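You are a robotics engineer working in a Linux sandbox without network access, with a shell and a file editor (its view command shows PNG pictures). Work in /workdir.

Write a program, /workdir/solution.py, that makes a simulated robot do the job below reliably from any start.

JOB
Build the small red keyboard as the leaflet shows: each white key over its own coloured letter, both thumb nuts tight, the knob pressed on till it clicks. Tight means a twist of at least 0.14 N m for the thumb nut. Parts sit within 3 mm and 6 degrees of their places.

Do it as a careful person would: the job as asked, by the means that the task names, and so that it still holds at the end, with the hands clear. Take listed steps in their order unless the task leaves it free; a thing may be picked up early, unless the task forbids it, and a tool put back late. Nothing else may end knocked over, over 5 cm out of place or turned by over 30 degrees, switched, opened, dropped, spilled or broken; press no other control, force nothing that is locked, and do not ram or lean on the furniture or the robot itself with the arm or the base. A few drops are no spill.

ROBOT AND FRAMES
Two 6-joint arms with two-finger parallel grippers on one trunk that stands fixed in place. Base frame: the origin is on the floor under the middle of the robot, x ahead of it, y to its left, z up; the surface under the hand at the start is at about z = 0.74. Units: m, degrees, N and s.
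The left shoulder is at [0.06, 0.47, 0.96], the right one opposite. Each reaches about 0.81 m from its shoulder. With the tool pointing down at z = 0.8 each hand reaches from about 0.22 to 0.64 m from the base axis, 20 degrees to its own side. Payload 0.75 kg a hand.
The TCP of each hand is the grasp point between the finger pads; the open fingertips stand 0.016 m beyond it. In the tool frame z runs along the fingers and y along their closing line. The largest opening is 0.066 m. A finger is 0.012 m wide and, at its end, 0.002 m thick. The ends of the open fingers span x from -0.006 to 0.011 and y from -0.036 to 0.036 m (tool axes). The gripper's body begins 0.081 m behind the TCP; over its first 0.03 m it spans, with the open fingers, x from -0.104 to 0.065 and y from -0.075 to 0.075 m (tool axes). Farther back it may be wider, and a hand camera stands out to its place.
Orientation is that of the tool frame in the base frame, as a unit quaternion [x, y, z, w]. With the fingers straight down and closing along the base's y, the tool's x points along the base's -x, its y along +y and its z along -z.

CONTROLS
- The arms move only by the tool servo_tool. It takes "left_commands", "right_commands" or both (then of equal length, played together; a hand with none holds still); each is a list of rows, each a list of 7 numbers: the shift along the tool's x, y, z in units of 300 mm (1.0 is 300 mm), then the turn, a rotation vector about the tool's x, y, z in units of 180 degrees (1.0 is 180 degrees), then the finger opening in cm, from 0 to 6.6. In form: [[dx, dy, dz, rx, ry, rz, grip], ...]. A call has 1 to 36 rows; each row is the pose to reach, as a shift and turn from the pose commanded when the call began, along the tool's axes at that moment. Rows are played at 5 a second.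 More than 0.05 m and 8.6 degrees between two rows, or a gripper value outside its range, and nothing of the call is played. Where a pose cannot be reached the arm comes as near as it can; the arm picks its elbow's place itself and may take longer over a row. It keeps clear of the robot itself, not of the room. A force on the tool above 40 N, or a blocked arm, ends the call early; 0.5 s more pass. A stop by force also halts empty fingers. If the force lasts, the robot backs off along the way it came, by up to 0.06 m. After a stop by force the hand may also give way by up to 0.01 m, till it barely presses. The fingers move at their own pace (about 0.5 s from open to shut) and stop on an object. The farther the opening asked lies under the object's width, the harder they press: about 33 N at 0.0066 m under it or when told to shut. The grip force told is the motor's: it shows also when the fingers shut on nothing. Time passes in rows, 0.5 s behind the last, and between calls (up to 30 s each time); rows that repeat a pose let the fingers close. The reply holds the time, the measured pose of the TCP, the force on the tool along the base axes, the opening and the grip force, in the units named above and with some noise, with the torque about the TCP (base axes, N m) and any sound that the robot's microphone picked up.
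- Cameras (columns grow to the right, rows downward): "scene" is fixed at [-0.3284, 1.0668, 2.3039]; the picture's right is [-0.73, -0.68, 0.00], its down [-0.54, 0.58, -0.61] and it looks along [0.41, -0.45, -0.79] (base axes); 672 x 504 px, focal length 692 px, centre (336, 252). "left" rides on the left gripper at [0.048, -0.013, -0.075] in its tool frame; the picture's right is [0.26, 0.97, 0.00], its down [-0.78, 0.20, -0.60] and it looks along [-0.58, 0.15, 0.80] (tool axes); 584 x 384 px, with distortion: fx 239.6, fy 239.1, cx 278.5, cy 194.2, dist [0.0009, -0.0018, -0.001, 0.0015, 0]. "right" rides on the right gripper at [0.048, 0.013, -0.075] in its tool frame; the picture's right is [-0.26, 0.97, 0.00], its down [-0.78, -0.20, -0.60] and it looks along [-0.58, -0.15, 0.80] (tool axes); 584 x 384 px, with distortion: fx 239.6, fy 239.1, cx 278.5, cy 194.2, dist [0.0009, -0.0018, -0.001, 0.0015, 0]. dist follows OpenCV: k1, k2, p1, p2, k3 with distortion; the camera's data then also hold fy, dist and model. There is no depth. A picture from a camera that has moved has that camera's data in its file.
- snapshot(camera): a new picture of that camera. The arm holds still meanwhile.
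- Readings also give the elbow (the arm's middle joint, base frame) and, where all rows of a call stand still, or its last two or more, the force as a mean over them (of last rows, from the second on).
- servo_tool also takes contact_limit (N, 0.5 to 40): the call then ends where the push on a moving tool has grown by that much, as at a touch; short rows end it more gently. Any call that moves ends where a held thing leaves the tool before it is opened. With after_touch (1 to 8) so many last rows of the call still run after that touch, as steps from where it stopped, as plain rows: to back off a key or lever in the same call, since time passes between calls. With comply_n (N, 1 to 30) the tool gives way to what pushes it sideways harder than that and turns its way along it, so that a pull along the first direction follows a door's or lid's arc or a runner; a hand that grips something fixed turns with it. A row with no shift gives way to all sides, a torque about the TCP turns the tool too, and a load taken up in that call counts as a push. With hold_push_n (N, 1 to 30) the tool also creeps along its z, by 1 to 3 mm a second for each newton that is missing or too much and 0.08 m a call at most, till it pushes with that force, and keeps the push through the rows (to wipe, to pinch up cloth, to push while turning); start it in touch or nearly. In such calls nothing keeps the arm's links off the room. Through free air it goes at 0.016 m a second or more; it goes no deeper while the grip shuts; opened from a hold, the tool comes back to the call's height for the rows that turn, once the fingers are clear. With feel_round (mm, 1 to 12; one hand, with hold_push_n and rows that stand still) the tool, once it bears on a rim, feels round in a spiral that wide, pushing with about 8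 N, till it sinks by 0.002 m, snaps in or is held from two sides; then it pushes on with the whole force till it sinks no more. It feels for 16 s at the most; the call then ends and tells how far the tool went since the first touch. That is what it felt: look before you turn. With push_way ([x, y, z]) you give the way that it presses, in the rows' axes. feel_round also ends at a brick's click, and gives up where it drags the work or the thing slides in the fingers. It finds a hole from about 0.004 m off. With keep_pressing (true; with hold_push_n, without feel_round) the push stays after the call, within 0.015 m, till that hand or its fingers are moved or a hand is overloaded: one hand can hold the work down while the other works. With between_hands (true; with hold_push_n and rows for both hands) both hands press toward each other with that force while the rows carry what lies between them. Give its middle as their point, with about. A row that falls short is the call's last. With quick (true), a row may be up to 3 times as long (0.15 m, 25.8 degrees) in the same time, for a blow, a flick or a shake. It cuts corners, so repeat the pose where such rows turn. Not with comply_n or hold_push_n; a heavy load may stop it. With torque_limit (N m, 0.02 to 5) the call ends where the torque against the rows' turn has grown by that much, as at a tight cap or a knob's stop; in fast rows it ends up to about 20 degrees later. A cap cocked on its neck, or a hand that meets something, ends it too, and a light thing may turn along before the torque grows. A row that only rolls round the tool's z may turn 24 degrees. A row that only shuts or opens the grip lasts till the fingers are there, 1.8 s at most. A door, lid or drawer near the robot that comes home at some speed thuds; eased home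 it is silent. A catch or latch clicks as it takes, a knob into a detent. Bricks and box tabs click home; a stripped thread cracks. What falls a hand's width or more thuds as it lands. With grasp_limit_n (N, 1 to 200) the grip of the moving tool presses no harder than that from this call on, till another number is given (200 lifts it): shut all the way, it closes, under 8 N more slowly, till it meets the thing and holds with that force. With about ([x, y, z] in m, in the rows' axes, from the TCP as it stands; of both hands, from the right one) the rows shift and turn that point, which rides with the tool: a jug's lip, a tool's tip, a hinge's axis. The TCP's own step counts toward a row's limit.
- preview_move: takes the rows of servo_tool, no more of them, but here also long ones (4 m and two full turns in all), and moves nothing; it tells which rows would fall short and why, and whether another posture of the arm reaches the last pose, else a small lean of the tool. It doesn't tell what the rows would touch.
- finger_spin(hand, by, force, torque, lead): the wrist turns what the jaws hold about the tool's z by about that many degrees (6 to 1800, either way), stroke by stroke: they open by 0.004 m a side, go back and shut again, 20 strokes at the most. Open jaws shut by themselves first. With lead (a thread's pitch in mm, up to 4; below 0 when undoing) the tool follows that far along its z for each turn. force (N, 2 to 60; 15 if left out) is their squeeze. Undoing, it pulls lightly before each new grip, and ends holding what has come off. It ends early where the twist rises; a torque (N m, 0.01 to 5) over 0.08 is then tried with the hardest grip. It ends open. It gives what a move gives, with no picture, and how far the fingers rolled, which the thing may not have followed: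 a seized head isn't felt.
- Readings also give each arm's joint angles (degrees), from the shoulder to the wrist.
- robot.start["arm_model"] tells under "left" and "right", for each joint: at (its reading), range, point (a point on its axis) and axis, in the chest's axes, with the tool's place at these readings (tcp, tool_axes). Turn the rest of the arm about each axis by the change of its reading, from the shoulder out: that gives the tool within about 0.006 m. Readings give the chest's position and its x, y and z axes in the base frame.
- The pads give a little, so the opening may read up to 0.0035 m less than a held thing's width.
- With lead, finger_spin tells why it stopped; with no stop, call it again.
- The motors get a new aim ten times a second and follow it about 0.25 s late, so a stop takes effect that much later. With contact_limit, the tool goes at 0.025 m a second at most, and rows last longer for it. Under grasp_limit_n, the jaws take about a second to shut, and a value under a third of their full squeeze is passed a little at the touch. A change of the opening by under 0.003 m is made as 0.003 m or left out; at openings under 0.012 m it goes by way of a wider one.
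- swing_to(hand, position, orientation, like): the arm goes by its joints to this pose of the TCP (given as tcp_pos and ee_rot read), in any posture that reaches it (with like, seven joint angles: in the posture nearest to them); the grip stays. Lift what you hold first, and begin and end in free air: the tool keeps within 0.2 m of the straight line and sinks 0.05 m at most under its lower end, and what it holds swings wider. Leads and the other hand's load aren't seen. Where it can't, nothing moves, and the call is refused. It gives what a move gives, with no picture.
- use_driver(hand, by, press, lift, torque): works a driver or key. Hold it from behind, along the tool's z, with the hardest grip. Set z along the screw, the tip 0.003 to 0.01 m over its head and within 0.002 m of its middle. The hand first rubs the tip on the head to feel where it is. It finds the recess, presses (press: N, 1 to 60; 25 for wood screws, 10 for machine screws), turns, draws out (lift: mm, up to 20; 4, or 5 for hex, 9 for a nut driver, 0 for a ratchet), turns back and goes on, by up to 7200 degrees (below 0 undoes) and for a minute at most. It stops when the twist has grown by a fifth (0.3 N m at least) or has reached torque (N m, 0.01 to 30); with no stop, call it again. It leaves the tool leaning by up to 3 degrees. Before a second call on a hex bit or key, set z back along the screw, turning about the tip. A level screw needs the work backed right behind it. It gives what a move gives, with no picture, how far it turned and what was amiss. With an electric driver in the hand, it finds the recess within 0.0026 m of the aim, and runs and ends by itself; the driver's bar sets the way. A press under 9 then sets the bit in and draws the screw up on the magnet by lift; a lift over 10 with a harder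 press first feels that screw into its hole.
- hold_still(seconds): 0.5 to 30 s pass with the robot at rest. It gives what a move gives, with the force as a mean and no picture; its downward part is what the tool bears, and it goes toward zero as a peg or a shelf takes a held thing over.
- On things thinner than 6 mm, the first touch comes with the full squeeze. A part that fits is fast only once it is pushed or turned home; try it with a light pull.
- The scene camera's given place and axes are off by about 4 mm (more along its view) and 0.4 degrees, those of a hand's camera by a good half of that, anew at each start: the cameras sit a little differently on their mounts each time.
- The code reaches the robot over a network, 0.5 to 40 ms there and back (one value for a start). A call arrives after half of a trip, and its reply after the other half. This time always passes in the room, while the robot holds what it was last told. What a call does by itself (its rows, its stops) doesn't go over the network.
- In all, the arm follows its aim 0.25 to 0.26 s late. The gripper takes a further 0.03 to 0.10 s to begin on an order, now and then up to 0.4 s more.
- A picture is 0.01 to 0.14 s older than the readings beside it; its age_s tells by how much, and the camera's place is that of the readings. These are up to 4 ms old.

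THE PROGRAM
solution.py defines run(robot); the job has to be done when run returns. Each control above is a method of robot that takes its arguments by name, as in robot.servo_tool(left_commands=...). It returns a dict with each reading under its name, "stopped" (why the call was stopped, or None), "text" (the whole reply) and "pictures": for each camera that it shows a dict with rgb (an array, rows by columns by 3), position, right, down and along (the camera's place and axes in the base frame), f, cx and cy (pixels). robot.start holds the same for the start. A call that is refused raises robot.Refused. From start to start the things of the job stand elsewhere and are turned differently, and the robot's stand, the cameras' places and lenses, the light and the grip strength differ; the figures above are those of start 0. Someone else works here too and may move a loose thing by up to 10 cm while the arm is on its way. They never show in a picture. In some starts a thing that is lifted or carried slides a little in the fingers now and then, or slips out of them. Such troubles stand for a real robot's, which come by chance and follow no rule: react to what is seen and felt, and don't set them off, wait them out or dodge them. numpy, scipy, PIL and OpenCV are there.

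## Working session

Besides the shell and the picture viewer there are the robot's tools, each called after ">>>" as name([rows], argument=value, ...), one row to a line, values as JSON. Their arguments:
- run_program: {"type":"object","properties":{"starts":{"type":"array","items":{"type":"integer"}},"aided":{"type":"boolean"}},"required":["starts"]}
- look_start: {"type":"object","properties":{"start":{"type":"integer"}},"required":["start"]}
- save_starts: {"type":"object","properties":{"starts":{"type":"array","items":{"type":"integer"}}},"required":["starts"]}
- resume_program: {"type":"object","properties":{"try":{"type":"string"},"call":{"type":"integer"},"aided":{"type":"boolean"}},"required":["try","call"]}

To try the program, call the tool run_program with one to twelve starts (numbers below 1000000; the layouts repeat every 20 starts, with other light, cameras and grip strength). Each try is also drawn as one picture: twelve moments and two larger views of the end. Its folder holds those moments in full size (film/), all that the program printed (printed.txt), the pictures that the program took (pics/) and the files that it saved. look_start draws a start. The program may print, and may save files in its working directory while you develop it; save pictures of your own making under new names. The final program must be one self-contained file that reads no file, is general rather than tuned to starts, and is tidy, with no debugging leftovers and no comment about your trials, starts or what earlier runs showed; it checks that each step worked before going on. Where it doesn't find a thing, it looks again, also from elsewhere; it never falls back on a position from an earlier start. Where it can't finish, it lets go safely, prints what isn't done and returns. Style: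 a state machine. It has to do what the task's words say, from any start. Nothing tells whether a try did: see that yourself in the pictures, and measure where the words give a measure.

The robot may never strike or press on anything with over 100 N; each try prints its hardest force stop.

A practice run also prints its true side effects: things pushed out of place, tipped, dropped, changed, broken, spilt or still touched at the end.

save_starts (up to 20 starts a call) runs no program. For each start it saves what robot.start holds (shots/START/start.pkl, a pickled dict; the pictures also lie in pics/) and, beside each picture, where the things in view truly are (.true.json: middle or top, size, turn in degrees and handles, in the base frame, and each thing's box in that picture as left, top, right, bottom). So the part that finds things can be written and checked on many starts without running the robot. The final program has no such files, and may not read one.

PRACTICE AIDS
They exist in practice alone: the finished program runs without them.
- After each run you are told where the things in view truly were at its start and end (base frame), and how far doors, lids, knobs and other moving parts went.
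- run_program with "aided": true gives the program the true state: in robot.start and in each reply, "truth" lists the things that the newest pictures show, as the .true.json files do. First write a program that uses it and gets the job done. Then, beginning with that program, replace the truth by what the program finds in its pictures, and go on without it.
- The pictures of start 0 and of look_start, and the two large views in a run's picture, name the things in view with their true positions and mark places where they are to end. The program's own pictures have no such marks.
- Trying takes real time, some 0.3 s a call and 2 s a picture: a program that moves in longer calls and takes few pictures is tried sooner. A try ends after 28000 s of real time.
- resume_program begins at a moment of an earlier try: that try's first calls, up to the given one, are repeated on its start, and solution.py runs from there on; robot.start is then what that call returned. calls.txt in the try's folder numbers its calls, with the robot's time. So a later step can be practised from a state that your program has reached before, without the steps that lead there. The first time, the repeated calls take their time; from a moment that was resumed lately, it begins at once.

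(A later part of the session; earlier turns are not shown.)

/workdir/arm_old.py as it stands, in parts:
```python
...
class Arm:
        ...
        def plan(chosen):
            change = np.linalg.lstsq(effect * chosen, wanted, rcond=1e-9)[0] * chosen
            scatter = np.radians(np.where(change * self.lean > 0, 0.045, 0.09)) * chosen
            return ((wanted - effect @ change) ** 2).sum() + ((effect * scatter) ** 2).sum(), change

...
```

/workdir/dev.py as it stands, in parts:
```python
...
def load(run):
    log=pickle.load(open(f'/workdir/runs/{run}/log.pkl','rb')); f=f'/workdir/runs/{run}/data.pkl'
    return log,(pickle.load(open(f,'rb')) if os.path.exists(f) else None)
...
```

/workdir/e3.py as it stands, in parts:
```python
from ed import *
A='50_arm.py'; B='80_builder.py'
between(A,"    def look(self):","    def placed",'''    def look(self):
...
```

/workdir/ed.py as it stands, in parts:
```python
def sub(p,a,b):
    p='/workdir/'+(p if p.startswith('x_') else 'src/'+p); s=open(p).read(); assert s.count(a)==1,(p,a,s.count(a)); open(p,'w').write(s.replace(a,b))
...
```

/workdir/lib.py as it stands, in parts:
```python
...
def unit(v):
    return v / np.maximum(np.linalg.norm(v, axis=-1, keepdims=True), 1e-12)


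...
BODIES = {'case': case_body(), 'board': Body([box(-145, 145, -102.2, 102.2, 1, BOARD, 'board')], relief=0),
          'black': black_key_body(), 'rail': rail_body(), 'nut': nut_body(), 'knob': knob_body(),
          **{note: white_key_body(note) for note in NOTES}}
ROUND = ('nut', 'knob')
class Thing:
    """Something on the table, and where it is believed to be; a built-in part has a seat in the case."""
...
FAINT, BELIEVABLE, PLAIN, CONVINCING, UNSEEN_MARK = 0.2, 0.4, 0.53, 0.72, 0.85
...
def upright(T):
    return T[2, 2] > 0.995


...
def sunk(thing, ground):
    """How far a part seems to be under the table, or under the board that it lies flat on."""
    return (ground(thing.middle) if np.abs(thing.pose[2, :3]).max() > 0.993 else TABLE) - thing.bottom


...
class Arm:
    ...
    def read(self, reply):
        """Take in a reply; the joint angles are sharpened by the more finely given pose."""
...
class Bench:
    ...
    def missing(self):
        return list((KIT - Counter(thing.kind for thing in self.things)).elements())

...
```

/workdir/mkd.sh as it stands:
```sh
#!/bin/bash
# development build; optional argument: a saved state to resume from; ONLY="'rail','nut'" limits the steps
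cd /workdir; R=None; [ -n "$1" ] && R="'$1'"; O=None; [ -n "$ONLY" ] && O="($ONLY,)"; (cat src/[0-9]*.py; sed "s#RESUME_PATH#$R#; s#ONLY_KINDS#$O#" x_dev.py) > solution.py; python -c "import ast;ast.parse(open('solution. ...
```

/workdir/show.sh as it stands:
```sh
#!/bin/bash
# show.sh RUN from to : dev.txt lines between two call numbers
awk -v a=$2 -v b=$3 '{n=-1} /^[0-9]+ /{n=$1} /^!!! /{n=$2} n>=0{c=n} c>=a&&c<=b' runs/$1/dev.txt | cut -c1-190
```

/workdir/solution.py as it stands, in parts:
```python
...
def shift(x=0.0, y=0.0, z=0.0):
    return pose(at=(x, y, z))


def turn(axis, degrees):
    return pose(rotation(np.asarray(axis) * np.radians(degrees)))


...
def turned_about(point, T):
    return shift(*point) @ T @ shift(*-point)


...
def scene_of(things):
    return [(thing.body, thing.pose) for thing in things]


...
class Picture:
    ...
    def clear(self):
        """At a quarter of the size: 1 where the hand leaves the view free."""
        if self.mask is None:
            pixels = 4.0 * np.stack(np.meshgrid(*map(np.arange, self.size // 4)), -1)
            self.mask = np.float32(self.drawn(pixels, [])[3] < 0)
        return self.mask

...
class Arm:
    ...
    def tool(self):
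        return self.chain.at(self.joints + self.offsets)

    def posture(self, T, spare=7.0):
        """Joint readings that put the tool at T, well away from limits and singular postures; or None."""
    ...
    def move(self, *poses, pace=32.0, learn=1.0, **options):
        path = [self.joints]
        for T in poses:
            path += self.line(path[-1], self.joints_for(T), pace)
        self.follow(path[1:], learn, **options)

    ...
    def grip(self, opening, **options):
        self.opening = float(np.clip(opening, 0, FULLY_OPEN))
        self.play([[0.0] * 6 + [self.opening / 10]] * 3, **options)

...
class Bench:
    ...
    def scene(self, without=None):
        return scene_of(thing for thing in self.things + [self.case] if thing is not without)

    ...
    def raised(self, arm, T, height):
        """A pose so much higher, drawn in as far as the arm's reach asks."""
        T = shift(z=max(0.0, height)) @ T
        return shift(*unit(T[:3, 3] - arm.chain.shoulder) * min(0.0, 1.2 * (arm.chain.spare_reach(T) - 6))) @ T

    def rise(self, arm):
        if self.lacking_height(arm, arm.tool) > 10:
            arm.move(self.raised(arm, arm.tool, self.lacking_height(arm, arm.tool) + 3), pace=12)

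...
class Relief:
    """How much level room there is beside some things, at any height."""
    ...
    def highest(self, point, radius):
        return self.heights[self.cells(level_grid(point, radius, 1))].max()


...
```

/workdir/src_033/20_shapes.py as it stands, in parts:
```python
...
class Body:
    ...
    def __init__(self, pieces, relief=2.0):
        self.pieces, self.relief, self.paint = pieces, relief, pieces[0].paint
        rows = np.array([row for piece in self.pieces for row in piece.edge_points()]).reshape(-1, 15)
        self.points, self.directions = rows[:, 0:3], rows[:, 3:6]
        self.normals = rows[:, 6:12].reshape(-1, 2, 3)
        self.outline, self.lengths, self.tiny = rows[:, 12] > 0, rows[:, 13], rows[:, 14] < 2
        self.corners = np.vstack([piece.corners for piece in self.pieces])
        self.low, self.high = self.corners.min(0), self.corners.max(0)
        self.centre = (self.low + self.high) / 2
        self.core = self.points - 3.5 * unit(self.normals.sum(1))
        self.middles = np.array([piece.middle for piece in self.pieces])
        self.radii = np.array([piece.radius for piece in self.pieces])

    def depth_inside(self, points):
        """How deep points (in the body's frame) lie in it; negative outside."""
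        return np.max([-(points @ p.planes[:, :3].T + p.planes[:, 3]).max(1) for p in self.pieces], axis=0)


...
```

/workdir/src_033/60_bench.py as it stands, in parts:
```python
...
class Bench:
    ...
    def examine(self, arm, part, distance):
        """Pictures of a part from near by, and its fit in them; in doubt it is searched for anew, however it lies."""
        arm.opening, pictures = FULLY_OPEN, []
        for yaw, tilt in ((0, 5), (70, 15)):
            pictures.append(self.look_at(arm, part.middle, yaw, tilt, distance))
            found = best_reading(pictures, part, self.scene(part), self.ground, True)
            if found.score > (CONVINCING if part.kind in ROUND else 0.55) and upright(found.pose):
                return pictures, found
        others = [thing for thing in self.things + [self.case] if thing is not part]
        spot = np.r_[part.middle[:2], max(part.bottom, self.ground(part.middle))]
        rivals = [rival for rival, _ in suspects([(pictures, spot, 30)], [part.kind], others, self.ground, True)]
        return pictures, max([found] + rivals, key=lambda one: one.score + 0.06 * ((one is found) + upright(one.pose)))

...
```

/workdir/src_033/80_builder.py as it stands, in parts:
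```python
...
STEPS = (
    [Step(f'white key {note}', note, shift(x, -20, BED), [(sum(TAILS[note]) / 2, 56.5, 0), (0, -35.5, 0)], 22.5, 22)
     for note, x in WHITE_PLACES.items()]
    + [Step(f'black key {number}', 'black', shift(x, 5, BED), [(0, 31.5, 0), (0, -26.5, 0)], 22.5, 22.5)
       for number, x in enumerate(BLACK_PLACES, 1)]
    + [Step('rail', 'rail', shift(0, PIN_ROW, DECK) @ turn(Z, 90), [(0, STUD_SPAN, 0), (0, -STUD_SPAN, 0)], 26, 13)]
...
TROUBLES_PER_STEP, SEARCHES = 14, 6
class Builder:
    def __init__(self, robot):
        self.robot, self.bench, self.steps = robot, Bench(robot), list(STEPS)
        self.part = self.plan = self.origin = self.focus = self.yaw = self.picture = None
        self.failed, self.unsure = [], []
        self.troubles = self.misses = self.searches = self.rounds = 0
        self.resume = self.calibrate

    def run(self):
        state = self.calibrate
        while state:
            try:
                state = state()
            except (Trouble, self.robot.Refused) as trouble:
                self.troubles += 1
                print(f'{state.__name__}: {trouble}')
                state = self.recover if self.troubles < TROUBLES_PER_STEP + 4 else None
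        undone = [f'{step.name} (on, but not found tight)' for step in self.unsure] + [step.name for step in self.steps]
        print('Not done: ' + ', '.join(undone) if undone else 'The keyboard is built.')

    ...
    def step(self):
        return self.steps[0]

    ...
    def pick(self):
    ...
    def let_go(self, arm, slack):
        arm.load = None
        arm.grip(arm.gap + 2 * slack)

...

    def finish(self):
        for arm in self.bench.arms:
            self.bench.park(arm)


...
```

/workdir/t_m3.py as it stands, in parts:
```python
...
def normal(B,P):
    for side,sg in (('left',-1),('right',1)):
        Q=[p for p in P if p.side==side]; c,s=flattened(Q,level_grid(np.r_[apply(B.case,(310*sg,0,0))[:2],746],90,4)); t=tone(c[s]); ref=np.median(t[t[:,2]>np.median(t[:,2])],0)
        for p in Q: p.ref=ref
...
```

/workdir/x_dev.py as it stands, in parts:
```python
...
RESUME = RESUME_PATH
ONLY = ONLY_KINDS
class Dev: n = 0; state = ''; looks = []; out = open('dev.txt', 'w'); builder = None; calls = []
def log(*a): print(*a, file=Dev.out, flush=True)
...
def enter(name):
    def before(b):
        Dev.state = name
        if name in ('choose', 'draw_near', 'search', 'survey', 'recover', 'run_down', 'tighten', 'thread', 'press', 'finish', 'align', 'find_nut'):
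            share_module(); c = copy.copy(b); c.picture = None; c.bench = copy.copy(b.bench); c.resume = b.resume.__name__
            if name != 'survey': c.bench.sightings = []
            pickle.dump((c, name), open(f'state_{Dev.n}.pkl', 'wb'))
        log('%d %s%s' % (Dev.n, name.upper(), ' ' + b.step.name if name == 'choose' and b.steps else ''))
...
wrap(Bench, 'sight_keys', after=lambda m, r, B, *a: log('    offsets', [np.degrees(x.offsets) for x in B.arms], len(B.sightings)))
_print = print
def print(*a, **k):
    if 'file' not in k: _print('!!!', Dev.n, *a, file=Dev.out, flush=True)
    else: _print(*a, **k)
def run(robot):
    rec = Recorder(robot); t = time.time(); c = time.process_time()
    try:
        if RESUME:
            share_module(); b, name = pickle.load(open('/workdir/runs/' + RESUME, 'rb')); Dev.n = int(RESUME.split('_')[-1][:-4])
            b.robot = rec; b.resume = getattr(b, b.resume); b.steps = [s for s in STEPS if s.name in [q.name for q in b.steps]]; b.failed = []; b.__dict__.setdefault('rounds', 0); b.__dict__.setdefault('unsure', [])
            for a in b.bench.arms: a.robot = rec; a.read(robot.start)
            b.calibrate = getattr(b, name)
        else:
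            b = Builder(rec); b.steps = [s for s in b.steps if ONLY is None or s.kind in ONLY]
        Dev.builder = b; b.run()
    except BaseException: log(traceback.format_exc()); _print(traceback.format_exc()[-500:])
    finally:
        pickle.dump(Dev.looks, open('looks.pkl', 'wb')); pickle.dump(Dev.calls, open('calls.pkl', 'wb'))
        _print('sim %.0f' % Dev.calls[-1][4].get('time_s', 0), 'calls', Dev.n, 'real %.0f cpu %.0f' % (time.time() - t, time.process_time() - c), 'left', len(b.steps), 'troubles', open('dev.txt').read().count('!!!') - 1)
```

```bash
cd /workdir && cat > t_marg.py <<'EOF'
import glob,re,sys,collections,numpy as np
S=collections.defaultdict(list)
for f in sorted(sum((glob.glob(f'runs/{r}_*/dev.txt') for r in sys.argv[1:]),[])):
    kind=state=''
    for l in open(f):
        m=re.match(r'\d+ ([A-Z_]+)( .*)?',l)
        if m:
            state=m[1]
            if m[2]: kind=[k for k in ('white','black','rail','nut','knob') if k in m[2]][0]
        m=re.match(r'\s+\[(\d+)\] (see_load|follow_case|seen_in_seat|hover|seen)(?: \S+)? ([\d.]+)/(\d+)',l)
        if m and kind: S[m[2],state,kind if m[2]!='follow_case' else ''].append((float(m[3]),f[5:17]+':'+m[1]))
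for k,v in sorted(S.items()):
    v.sort(); a=np.array([x for x,_ in v]); print(*k,len(a),'med %.2f p5 %.2f'%(np.median(a),np.percentile(a,5)),' '.join('%.2f@%s'%(x,w[:3]+w[9:]) for x,w in v[:4]))
EOF
python t_marg.py 032 033; grep -c 'not seen in its seat' runs/03[123]_*/dev.txt | grep -v ':0'
```

```text
follow_case ALIGN  469 med 0.77 p5 0.69 0.65@033193:440 0.65@033197:624 0.66@032163:477 0.66@033189:960
follow_case CHECK  407 med 0.73 p5 0.65 0.59@033193:923 0.61@032179:938 0.61@033190:162 0.62@032175:418
follow_case FIND_NUT  4 med 0.71 p5 0.67 0.67@032176:1151 0.69@032176:1092 0.73@032176:910 0.75@033180:847
follow_case TIGHTEN  50 med 0.74 p5 0.68 0.53@032165:1051 0.65@032168:1013 0.68@032178:989 0.68@032179:786
hover PICK black 155 med 0.74 p5 0.59 0.30@032169:574 0.31@032179:593 0.56@032165:621 0.56@033186:500
hover PICK knob 44 med 0.75 p5 0.61 0.00@033182:979 0.54@032178:1046 0.61@033193:960 0.62@032178:1073
hover PICK nut 67 med 0.78 p5 0.70 0.68@033193:707 0.70@032163:684 0.70@032172:718 0.70@033187:675
hover PICK rail 26 med 0.74 p5 0.26 0.08@033193:649 0.12@032165:741 0.67@033192:677 0.67@033193:672
hover PICK white 262 med 0.84 p5 0.72 0.00@032168:453 0.00@033180:253 0.54@032175:278 0.67@033187:209
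see_load ALIGN black 165 med 0.78 p5 0.71 0.69@033197:611 0.70@032179:446 0.70@032179:503 0.70@032179:525
see_load ALIGN knob 29 med 0.74 p5 0.65 0.63@032178:1109 0.63@033180:1033 0.68@032165:1198 0.68@032178:1099
see_load ALIGN nut 46 med 0.80 p5 0.78 0.73@032168:970 0.75@032163:819 0.78@032165:968 0.78@033186:763
see_load ALIGN rail 32 med 0.79 p5 0.76 0.75@032179:709 0.76@032168:793 0.76@032175:892 0.76@033193:681
see_load ALIGN white 200 med 0.82 p5 0.79 0.74@033182:367 0.75@033193:440 0.77@032179:351 0.77@032179:417
see_load HAND_OVER black 1 med 0.79 p5 0.79 0.79@032176:615
see_load HAND_OVER white 4 med 0.78 p5 0.73 0.72@033188:260 0.77@032168:269 0.78@032175:291 0.79@032175:362
see_load INSERT black 125 med 0.80 p5 0.75 0.71@032179:642 0.73@032163:484 0.73@032179:685 0.74@032171:524
see_load INSERT rail 23 med 0.74 p5 0.69 0.68@032179:714 0.69@033193:693 0.70@032178:740 0.72@032165:782
see_load INSERT white 196 med 0.84 p5 0.81 0.78@033193:359 0.79@032179:359 0.79@033193:447 0.80@032179:191
see_load PRESS knob 26 med 0.78 p5 0.73 0.70@032165:1192 0.73@032165:1167 0.73@032178:1093 0.75@032165:1217
see_load SET_DOWN black 35 med 0.77 p5 0.68 0.63@032169:585 0.67@032171:551 0.69@033188:672 0.72@032163:580
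see_load SET_DOWN knob 20 med 0.59 p5 0.37 0.35@032169:925 0.37@032178:1055 0.52@033193:942 0.53@032168:1080
see_load SET_DOWN nut 21 med 0.80 p5 0.60 0.58@033192:724 0.60@033197:694 0.63@033188:876 0.65@032168:943
see_load SET_DOWN white 62 med 0.79 p5 0.73 0.63@032175:475 0.68@032171:208 0.73@032172:216 0.73@033193:268
see_load THREAD nut 46 med 0.77 p5 0.73 0.69@032179:753 0.71@033189:826 0.73@032178:932 0.73@033189:723
seen INSPECT black 163 med 0.76 p5 0.58 0.20@032166:678 0.20@032166:681 0.49@032176:596 0.55@032165:674
seen INSPECT knob 51 med 0.77 p5 0.66 0.09@032175:1246 0.12@032175:1249 0.66@032179:967 0.66@032179:971
seen INSPECT nut 74 med 0.79 p5 0.74 0.73@032165:793 0.73@032165:950 0.73@032168:824 0.73@033188:757
seen INSPECT rail 26 med 0.80 p5 0.77 0.76@032165:737 0.76@032165:755 0.78@032171:590 0.78@033184:645
seen INSPECT white 281 med 0.85 p5 0.66 0.00@032175:320 0.00@032175:323 0.00@033192:230 0.01@032176:394
seen SEARCH knob 1 med 0.81 p5 0.81 0.81@033182:992
seen SEARCH rail 2 med 0.71 p5 0.64 0.63@033193:665 0.79@033193:662
seen SEARCH white 3 med 0.86 p5 0.84 0.84@033192:245 0.86@033180:267 0.86@033189:196
seen_in_seat CHECK black 123 med 0.69 p5 0.61 0.49@032166:757 0.52@032169:531 0.56@032166:748 0.59@032166:752
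seen_in_seat CHECK knob 23 med 0.80 p5 0.77 0.76@033193:988 0.77@033188:1068 0.78@033190:960 0.78@033192:1022
seen_in_seat CHECK nut 46 med 0.77 p5 0.73 0.71@033189:914 0.72@033182:811 0.73@033187:901 0.74@032165:1108
seen_in_seat CHECK rail 23 med 0.79 p5 0.76 0.74@033193:700 0.76@033182:708 0.77@032163:673 0.77@032165:789
seen_in_seat CHECK white 192 med 0.84 p5 0.80 0.77@033193:189 0.78@033193:335 0.79@032179:163 0.79@032179:198
seen_in_seat FIND_NUT nut 4 med 0.77 p5 0.76 0.76@032176:1092 0.77@032176:1151 0.77@032176:910 0.79@033180:847
runs/032_start166/dev.txt:1
```

```bash
cd /workdir && export OMP_NUM_THREADS=1 && cat > t_moved.py <<'EOF'
import glob,re,sys,pickle,numpy as np
for f in sorted(sum((glob.glob(f'runs/{r}_*/dev.txt') for r in sys.argv[1:]),[])):
    lines=open(f).read().split('\n'); last=None; why=''; ins=False
    cx=None
    try:
        C=pickle.load(open(f[:-7]+'calls.pkl','rb'))
        for c in C:
            for t in c[4].get('truth',[]):
                if 'case' in t['name']: cx=np.array(t['centre'][:2])*1000
            if cx is not None: break
    except Exception: pass
    for l in lines:
        m=re.match(r'\s+plan (\S+) \[(.*?)\]',l)
        if m: last=(m[1],np.array(m[2].split(),float)); why='moved'
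        if 'slipped' in l: why='slipped '+l.split()[2]
        if re.match(r'\d+ SEARCH',l): ins=True
        m=re.match(r"\s+(stock|closer) \d+ (\[.*\])( missing.*)?$",l.split(' missing')[0])
        if m and ins and last:
            new=eval(m[2])
            if new: print(f[5:17],why,last[0],last[1].round(),'->',new,'case',cx if cx is None else cx.round())
            ins=False
EOF
python t_moved.py 029 030 031 032 033 | cut -c1-200
```

```text
029_start100 moved black [283. 415. 761.] -> [('black', [167, 456, 723], 6)] case [418. 274.]
029_start100 moved black [480.  32. 763.] -> [('black', [480, 506, 760], 0)] case [418. 274.]
029_start100 moved black [481. 509. 761.] -> [('black', [362, -104, 760], 0)] case [418. 274.]
029_start101 moved C' [442. -58. 756.] -> [("C'", [396, -78, 756], 0)] case [373. 279.]
029_start106 moved black [387. -10. 771.] -> [('black', [419, 574, 761], 0)] case [393. 271.]
029_start109 moved black [484. 560. 762.] -> [('black', [351, 552, 756], 13)] case [470. 335.]
029_start109 moved black [351. 552. 756.] -> [('black', [674, -145, 769], 10)] case [470. 335.]
029_start113 slipped align: C' [396.  39. 758.] -> [("C'", [387, 43, 756], 0)] case [463. 230.]
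029_start113 moved C' [387.  43. 758.] -> [("C'", [418, 48, 755], 0)] case [463. 230.]
029_start113 moved black [378.   0. 762.] -> [('black', [416, -4, 761], 0)] case [463. 230.]
029_start113 moved black [416.  -4. 760.] -> [('black', [370, 7, 761], 1), ('black', [668, -222, 762], 10)] case [463. 230.]
029_start116 moved black [467. 585. 759.] -> [('black', [498, 581, 760], 1)] case [430. 284.]
029_start119 slipped set_down: F [ 337. -162.  758.] -> [('F', [322, -180, 750], 0)] case [411. 278.]
029_start119 moved black [420. 492. 762.] -> [('black', [428, 506, 761], 0)] case [411. 278.]
029_start119 slipped align: black [424.  51. 759.] -> [('black', [464, 492, 761], 1)] case [411. 278.]
030_start120 moved D [448.  -0. 757.] -> [('D', [479, 1, 757], 1)] case [418. 274.]
030_start120 slipped align: black [478. 587. 761.] -> [('black', [444, 582, 760], 2)] case [418. 274.]
030_start120 slipped align: rail [367. 595. 752.] -> [('rail', [364, 582, 752], 0)] case [418. 274.]
030_start122 slipped align: F [404. -42. 757.] -> [('F', [393, -37, 758], 0)] case [439. 226.]
030_start123 slipped recover: nut [335. -24. 753.] -> [('nut', [225, 254, 745], 101)] case [376. 227.]
030_start134 slipped align: B [422. 576. 755.] -> [('B', [408, 592, 754], 1)] case [413. 280.]
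031_start144 slipped align: nut [377.  -8. 754.] -> [('nut', [366, -7, 753], 0)] case [445. 234.]
032_start165 moved rail [343. 422. 751.] -> [('rail', [394, 430, 751], 0)] case [456. 133.]
032_start166 moved black [380.  -3. 760.] -> [('black', [412, 147, 792], 163)] case [393. 271.]
032_start166 moved black [412. 147. 792.] -> [('black', [393, 218, 773], 0)] case [393. 271.]
032_start166 moved black [412. 147. 792.] -> [('black', [408, 407, 743], 89)] case [393. 271.]
032_start166 moved black [412. 147. 792.] -> [('black', [430, 134, 740], 3)] case [393. 271.]
032_start168 slipped align: D [375. -69. 756.] -> [('D', [373, -62, 755], 1)] case [370. 186.]
032_start168 moved C' [396.  -2. 757.] -> [("C'", [451, 4, 755], 0)] case [370. 186.]
032_start175 slipped pick: D [ 361. -210.  756.] -> [('D', [359, -216, 755], 2)] case [450. 228.]
032_start175 slipped align: D [426. -10. 755.] -> [('D', [409, 16, 767], 168)] case [450. 228.]
032_start175 moved D [436. -20. 756.] -> [('D', [435, -21, 757], 179)] case [450. 228.]
032_start175 moved knob [366.   0. 756.] -> [('knob', [374, -60, 754], 0)] case [450. 228.]
032_start176 moved C' [454. -38. 759.] -> [("C'", [437, -37, 761], 0)] case [430. 284.]
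032_start176 slipped set_down: black [523.  62. 762.] -> [('black', [530, 78, 751], 90)] case [430. 284.]
032_start176 slipped align: rail [349. 645. 751.] -> [('rail', [348, 634, 751], 0)] case [430. 284.]
033_start180 moved F [449.  -1. 757.] -> [('F', [477, -9, 757], 1)] case [418. 274.]
033_start182 moved knob [ 338. -101.  756.] -> [('knob', [305, -58, 751], 0)] case [439. 226.]
033_start189 slipped pick: E [486. 519. 756.] -> [('E', [484, 517, 756], 1)] case [470. 335.]
033_start192 moved F [332. -20. 756.] -> [('F', [327, 64, 756], 0)] case [410. 290.]
033_start193 moved rail [387. 542. 751.] -> [('rail', [479, 529, 751], 0)] case [463. 230.]
```

```bash
cd /workdir && export OMP_NUM_THREADS=1 && cat > t_slip.py <<'EOF'
import glob,re,sys,pickle,numpy as np
n=0
for f in sorted(sum((glob.glob(f'runs/{r}_*/dev.txt') for r in sys.argv[1:]),[])):
    lines=open(f).read().split('\n'); n+=1
    for i,l in enumerate(lines):
        if 'slipped' in l:
            k=int(l.split()[1]); C={c[0]:c for c in pickle.load(open(f[:-7]+'calls.pkl','rb'))}
            side='left' if 'left_commands' in C[k][3] else 'right'
            j=k
            while not (C[j][1]=='pick' and 'grasp_limit_n' in C[j][3]) and j>1: j-=1
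            p=lambda j:np.round(np.array(C[j][4].get(side+'_tcp_pos',[0,0,0]))*1000)
            nxt=[x.split()[1] for x in lines[i+1:i+12] if re.match(r'\d+ [A-Z]',x)][:3]
            print(f[5:17],l.split()[2],'calls since grip',k-j,'dt %.0f'%(C[k][4]['time_s']-C[j][4]['time_s']),'moved',p(k)-p(j),nxt)
print(n)
EOF
python t_slip.py 029 030 031 032 033; ./show.sh 032_start169 566 590;  ./show.sh 032_start179 586 606
```

```text
029_start113 align: calls since grip 2 dt 4 moved [-2.  2. 71.] ['RECOVER', 'SEARCH', 'CHOOSE']
029_start119 set_down: calls since grip 3 dt 6 moved [ 0. -1. 71.] ['RECOVER', 'SEARCH', 'CHOOSE']
029_start119 align: calls since grip 2 dt 4 moved [ 0.  3. 88.] ['RECOVER', 'SEARCH', 'CHOOSE']
030_start120 align: calls since grip 2 dt 4 moved [-1. -2. 83.] ['RECOVER', 'SEARCH', 'CHOOSE']
030_start120 align: calls since grip 2 dt 4 moved [ 1. -2. 88.] ['RECOVER', 'SEARCH', 'CHOOSE']
030_start122 align: calls since grip 2 dt 4 moved [-1.  1. 76.] ['RECOVER', 'SEARCH', 'CHOOSE']
030_start123 recover: calls since grip 14 dt 27 moved [ 91. 326.  82.] ['RECOVER', 'FIND_NUT', 'RUN_DOWN']
030_start123 recover: calls since grip 13 dt 24 moved [ 74. 143.  87.] ['RECOVER', 'FIND_NUT', 'SEARCH']
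030_start127 thread: calls since grip 30 dt 53 moved [126. 299.  49.] ['RECOVER', 'FIND_NUT', 'RUN_DOWN']
030_start134 align: calls since grip 2 dt 4 moved [ 0. -1. 85.] ['RECOVER', 'SEARCH', 'CHOOSE']
030_start134 thread: calls since grip 9 dt 18 moved [164. 241.  55.] ['RECOVER', 'SEARCH', 'CHOOSE']
031_start144 align: calls since grip 2 dt 4 moved [-1.  0. 84.] ['RECOVER', 'SEARCH', 'CHOOSE']
032_start168 align: calls since grip 2 dt 3 moved [-2.  2. 54.] ['RECOVER', 'SEARCH', 'CHOOSE']
032_start175 pick: calls since grip 1 dt 2 moved [-2. -1. 19.] ['RECOVER', 'SEARCH', 'CHOOSE']
032_start175 align: calls since grip 2 dt 4 moved [-2.  2. 87.] ['RECOVER', 'SEARCH', 'CHOOSE']
032_start176 set_down: calls since grip 2 dt 4 moved [-3.  1. 77.] ['RECOVER', 'SEARCH', 'CHOOSE']
032_start176 align: calls since grip 2 dt 4 moved [ 0. -5. 88.] ['RECOVER', 'SEARCH', 'CHOOSE']
033_start189 pick: calls since grip 1 dt 2 moved [-1. -1. 17.] ['RECOVER', 'SEARCH', 'CHOOSE']
52
569 PICK
    [574] hover 0.30/93 [-1.4 -1.4  2.1 -0.1  1.5  0.4]
    settle 2 calls 0.58
    gap 11.0 at [-0.6 -0.8 -0.2  0.1 -0.1  0. ]
580 SET_DOWN
    [585] see_load 0.63/60 [-0.4  2.2 -2.1 -0.4 -0.4  0.9]
    held True [ 9.3 -0.5 10.7 -2.2 -4.3 -0.5]
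589 CHOOSE black key 5
    plan black [368.8 -20.  761.5] tilt 0 left cost 0.1 tips [ 0.  -8.  16.5] pitch 0 open 25 
589 INSPECT
    [595] seen 0.74/87 [-3.5 -1.8 -1.5  0.1  0.8  0.5]
    plan black [369.9 -16.4 760.1] tilt 1 left cost 0.1 tips [ 0.  -8.  16.5] pitch 0 open 25 
589 PICK
    [593] hover 0.31/99 [ 0.5 -0.6  2.3 -0.8 -0.6  0.7]
    settle 1 calls 0.51
    gap 11.5 at [ 0.3  1.8  2.9 -0.2 -0.3 -0.2]
597 SET_DOWN
    [604] see_load 0.72/102 [ 0.7  1.2  1.   1.  -1.7 -0. ]
    held True [-0.5  0.1  3.7  1.7 -1.  -0. ]
```

```bash
cd /workdir && cat > e1.py <<'EOF'
from ed import *
# second view when the depth is doubtful
sub('60_bench.py',"""            if found.score > (CONVINCING if part.kind in ROUND else 0.55) and upright(found.pose):
                return pictures, found
""","""            if (found.score > (CONVINCING if part.kind in ROUND else 0.55) and upright(found.pose)
                    and sunk(Thing(part.kind, found.pose), self.ground) < 4):
                return pictures, found
""")
# studs and the shaft go through the parts that sit on them
sub('20_shapes.py',"""        self.core = self.points - 3.5 * unit(self.normals.sum(1))
""","""        self.solids = [piece for piece in self.pieces if piece.paint != 'steel']
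        core = self.points - 3.5 * unit(self.normals.sum(1))
        self.core = core[self.depth_inside(core) > -0.5]
""")
sub('20_shapes.py','''        """How deep points (in the body's frame) lie in it; negative outside."""
        return np.max([-(points @ p.planes[:, :3].T + p.planes[:, 3]).max(1) for p in self.pieces], axis=0)''',
'''        """How deep points (in the body's frame) lie in it; negative outside. Steel, which goes through holes, is left out."""
        return np.max([-(points @ p.planes[:, :3].T + p.planes[:, 3]).max(1) for p in self.solids], axis=0)''')
EOF
python - <<'EOF'
from dev import *
for k,b in BODIES.items(): print(k,len(b.core),(b.depth_inside(b.core)>-0.5).sum(),end='; ')
EOF
grep -n "\.core" src/*.py
```

```text
case 2416 2416; board 800 800; black 328 328; rail 464 464; nut 192 192; knob 312 312; C 364 364; D 368 368; E 364 364; F 364 364; G 364 364; A 364 364; B 364 364; C' 380 380; src/20_shapes.py:94:        self.core = self.points - 3.5 * unit(self.normals.sum(1))
src/25_parts.py:87:        return any(a.body.depth_inside(apply(inverse(a.pose) @ b.pose, b.body.core)).max() > 0
src/47_detect.py:178:                under = plan_view(apply(rough.pose, rough.body.core)[None], scene)[1]
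```

```bash
cd /workdir && cat >> e1.py <<'EOF'
sub('80_builder.py',"""            except (Trouble, self.robot.Refused) as trouble:
                self.troubles += 1
                print(f'{state.__name__}: {trouble}')
                state = self.recover if self.troubles < TROUBLES_PER_STEP + 4 else None
""","""            except self.mishaps as trouble:
                self.troubles += 1
                print(f'{state.__name__}: {trouble}')
                state = self.recover if self.troubles < TROUBLES_PER_STEP + 4 else self.give_up
""")
sub('80_builder.py',"""        self.robot, self.bench, self.steps = robot, Bench(robot), list(STEPS)
""","""        self.bench, self.steps = Bench(robot), list(STEPS)
        self.mishaps = (Trouble, robot.Refused, ValueError, cv2.error)
""")
sub('80_builder.py',"""    def finish(self):
""",'''    def give_up(self):
        """Lower what a hand still holds onto what is under it, let go and get clear."""
        bench = self.bench
        for arm in bench.arms:
            with suppress(*self.mishaps):
                if arm.load:
                    under = Relief(bench.case.middle, bench.scene(arm.load) + scene_of(bench.boards))
                    arm.move(shift(z=under.highest(arm.load.middle, 40) - arm.load.bottom + 2) @ arm.tool, pace=4, learn=0)
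            with suppress(*self.mishaps):
                self.let_go(arm, 5)
                bench.rise(arm)

    def finish(self):
''')
sub('x_dev.py',"c.picture = None;","c.picture = c.mishaps = None;")
sub('x_dev.py',"b.robot = rec;","b.mishaps = (Trouble, rec.Refused, ValueError, cv2.error);")
sub('x_dev.py',"_print = print\n","""DROPS = DROP_SHARE
def dropping(pick):
    @functools.wraps(pick)
    def g(b):
        nxt = pick(b); arm = b.plan.arm
        if not hasattr(Dev, 'rng'): Dev.rng = np.random.default_rng(int(abs(arm.tool[0, 3]) * 1000)); Dev.dropped = []
        if arm.load and Dev.rng.random() < DROPS and Dev.dropped.count(b.step.name) < 2:
            Dev.dropped.append(b.step.name); r = Dev.rng
            T = shift(z=r.uniform(20, 65)) @ turned_about(arm.tool[:3, 3], turn(unit(np.r_[r.normal(size=2), 0]), r.uniform(0, 18))) @ arm.tool
            T = b.bench.raised(arm, T, 0)
            if arm.posture(T) is not None:
                arm.move(T, pace=10); log('    DROP', b.part.kind, b.part.middle); load, arm.load = arm.load, None
                arm.grip(arm.gap + 6); arm.load = load; arm.grip(0)
        return nxt
    return g
if DROPS: Builder.pick = dropping(Builder.pick)
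_print = print
""")
EOF
python e1.py && sed -i 's|s#ONLY_KINDS#$O#"|s#ONLY_KINDS#$O#; s#DROP_SHARE#${DROPS:-0}#"|' mkd.sh && grep -n "self.robot" src/80_builder.py; DROPS=0.35 ./mkd.sh && grep -n "^DROPS" solution.py && python -c "import dev"
```

```text
2149:DROPS = 0.35
```

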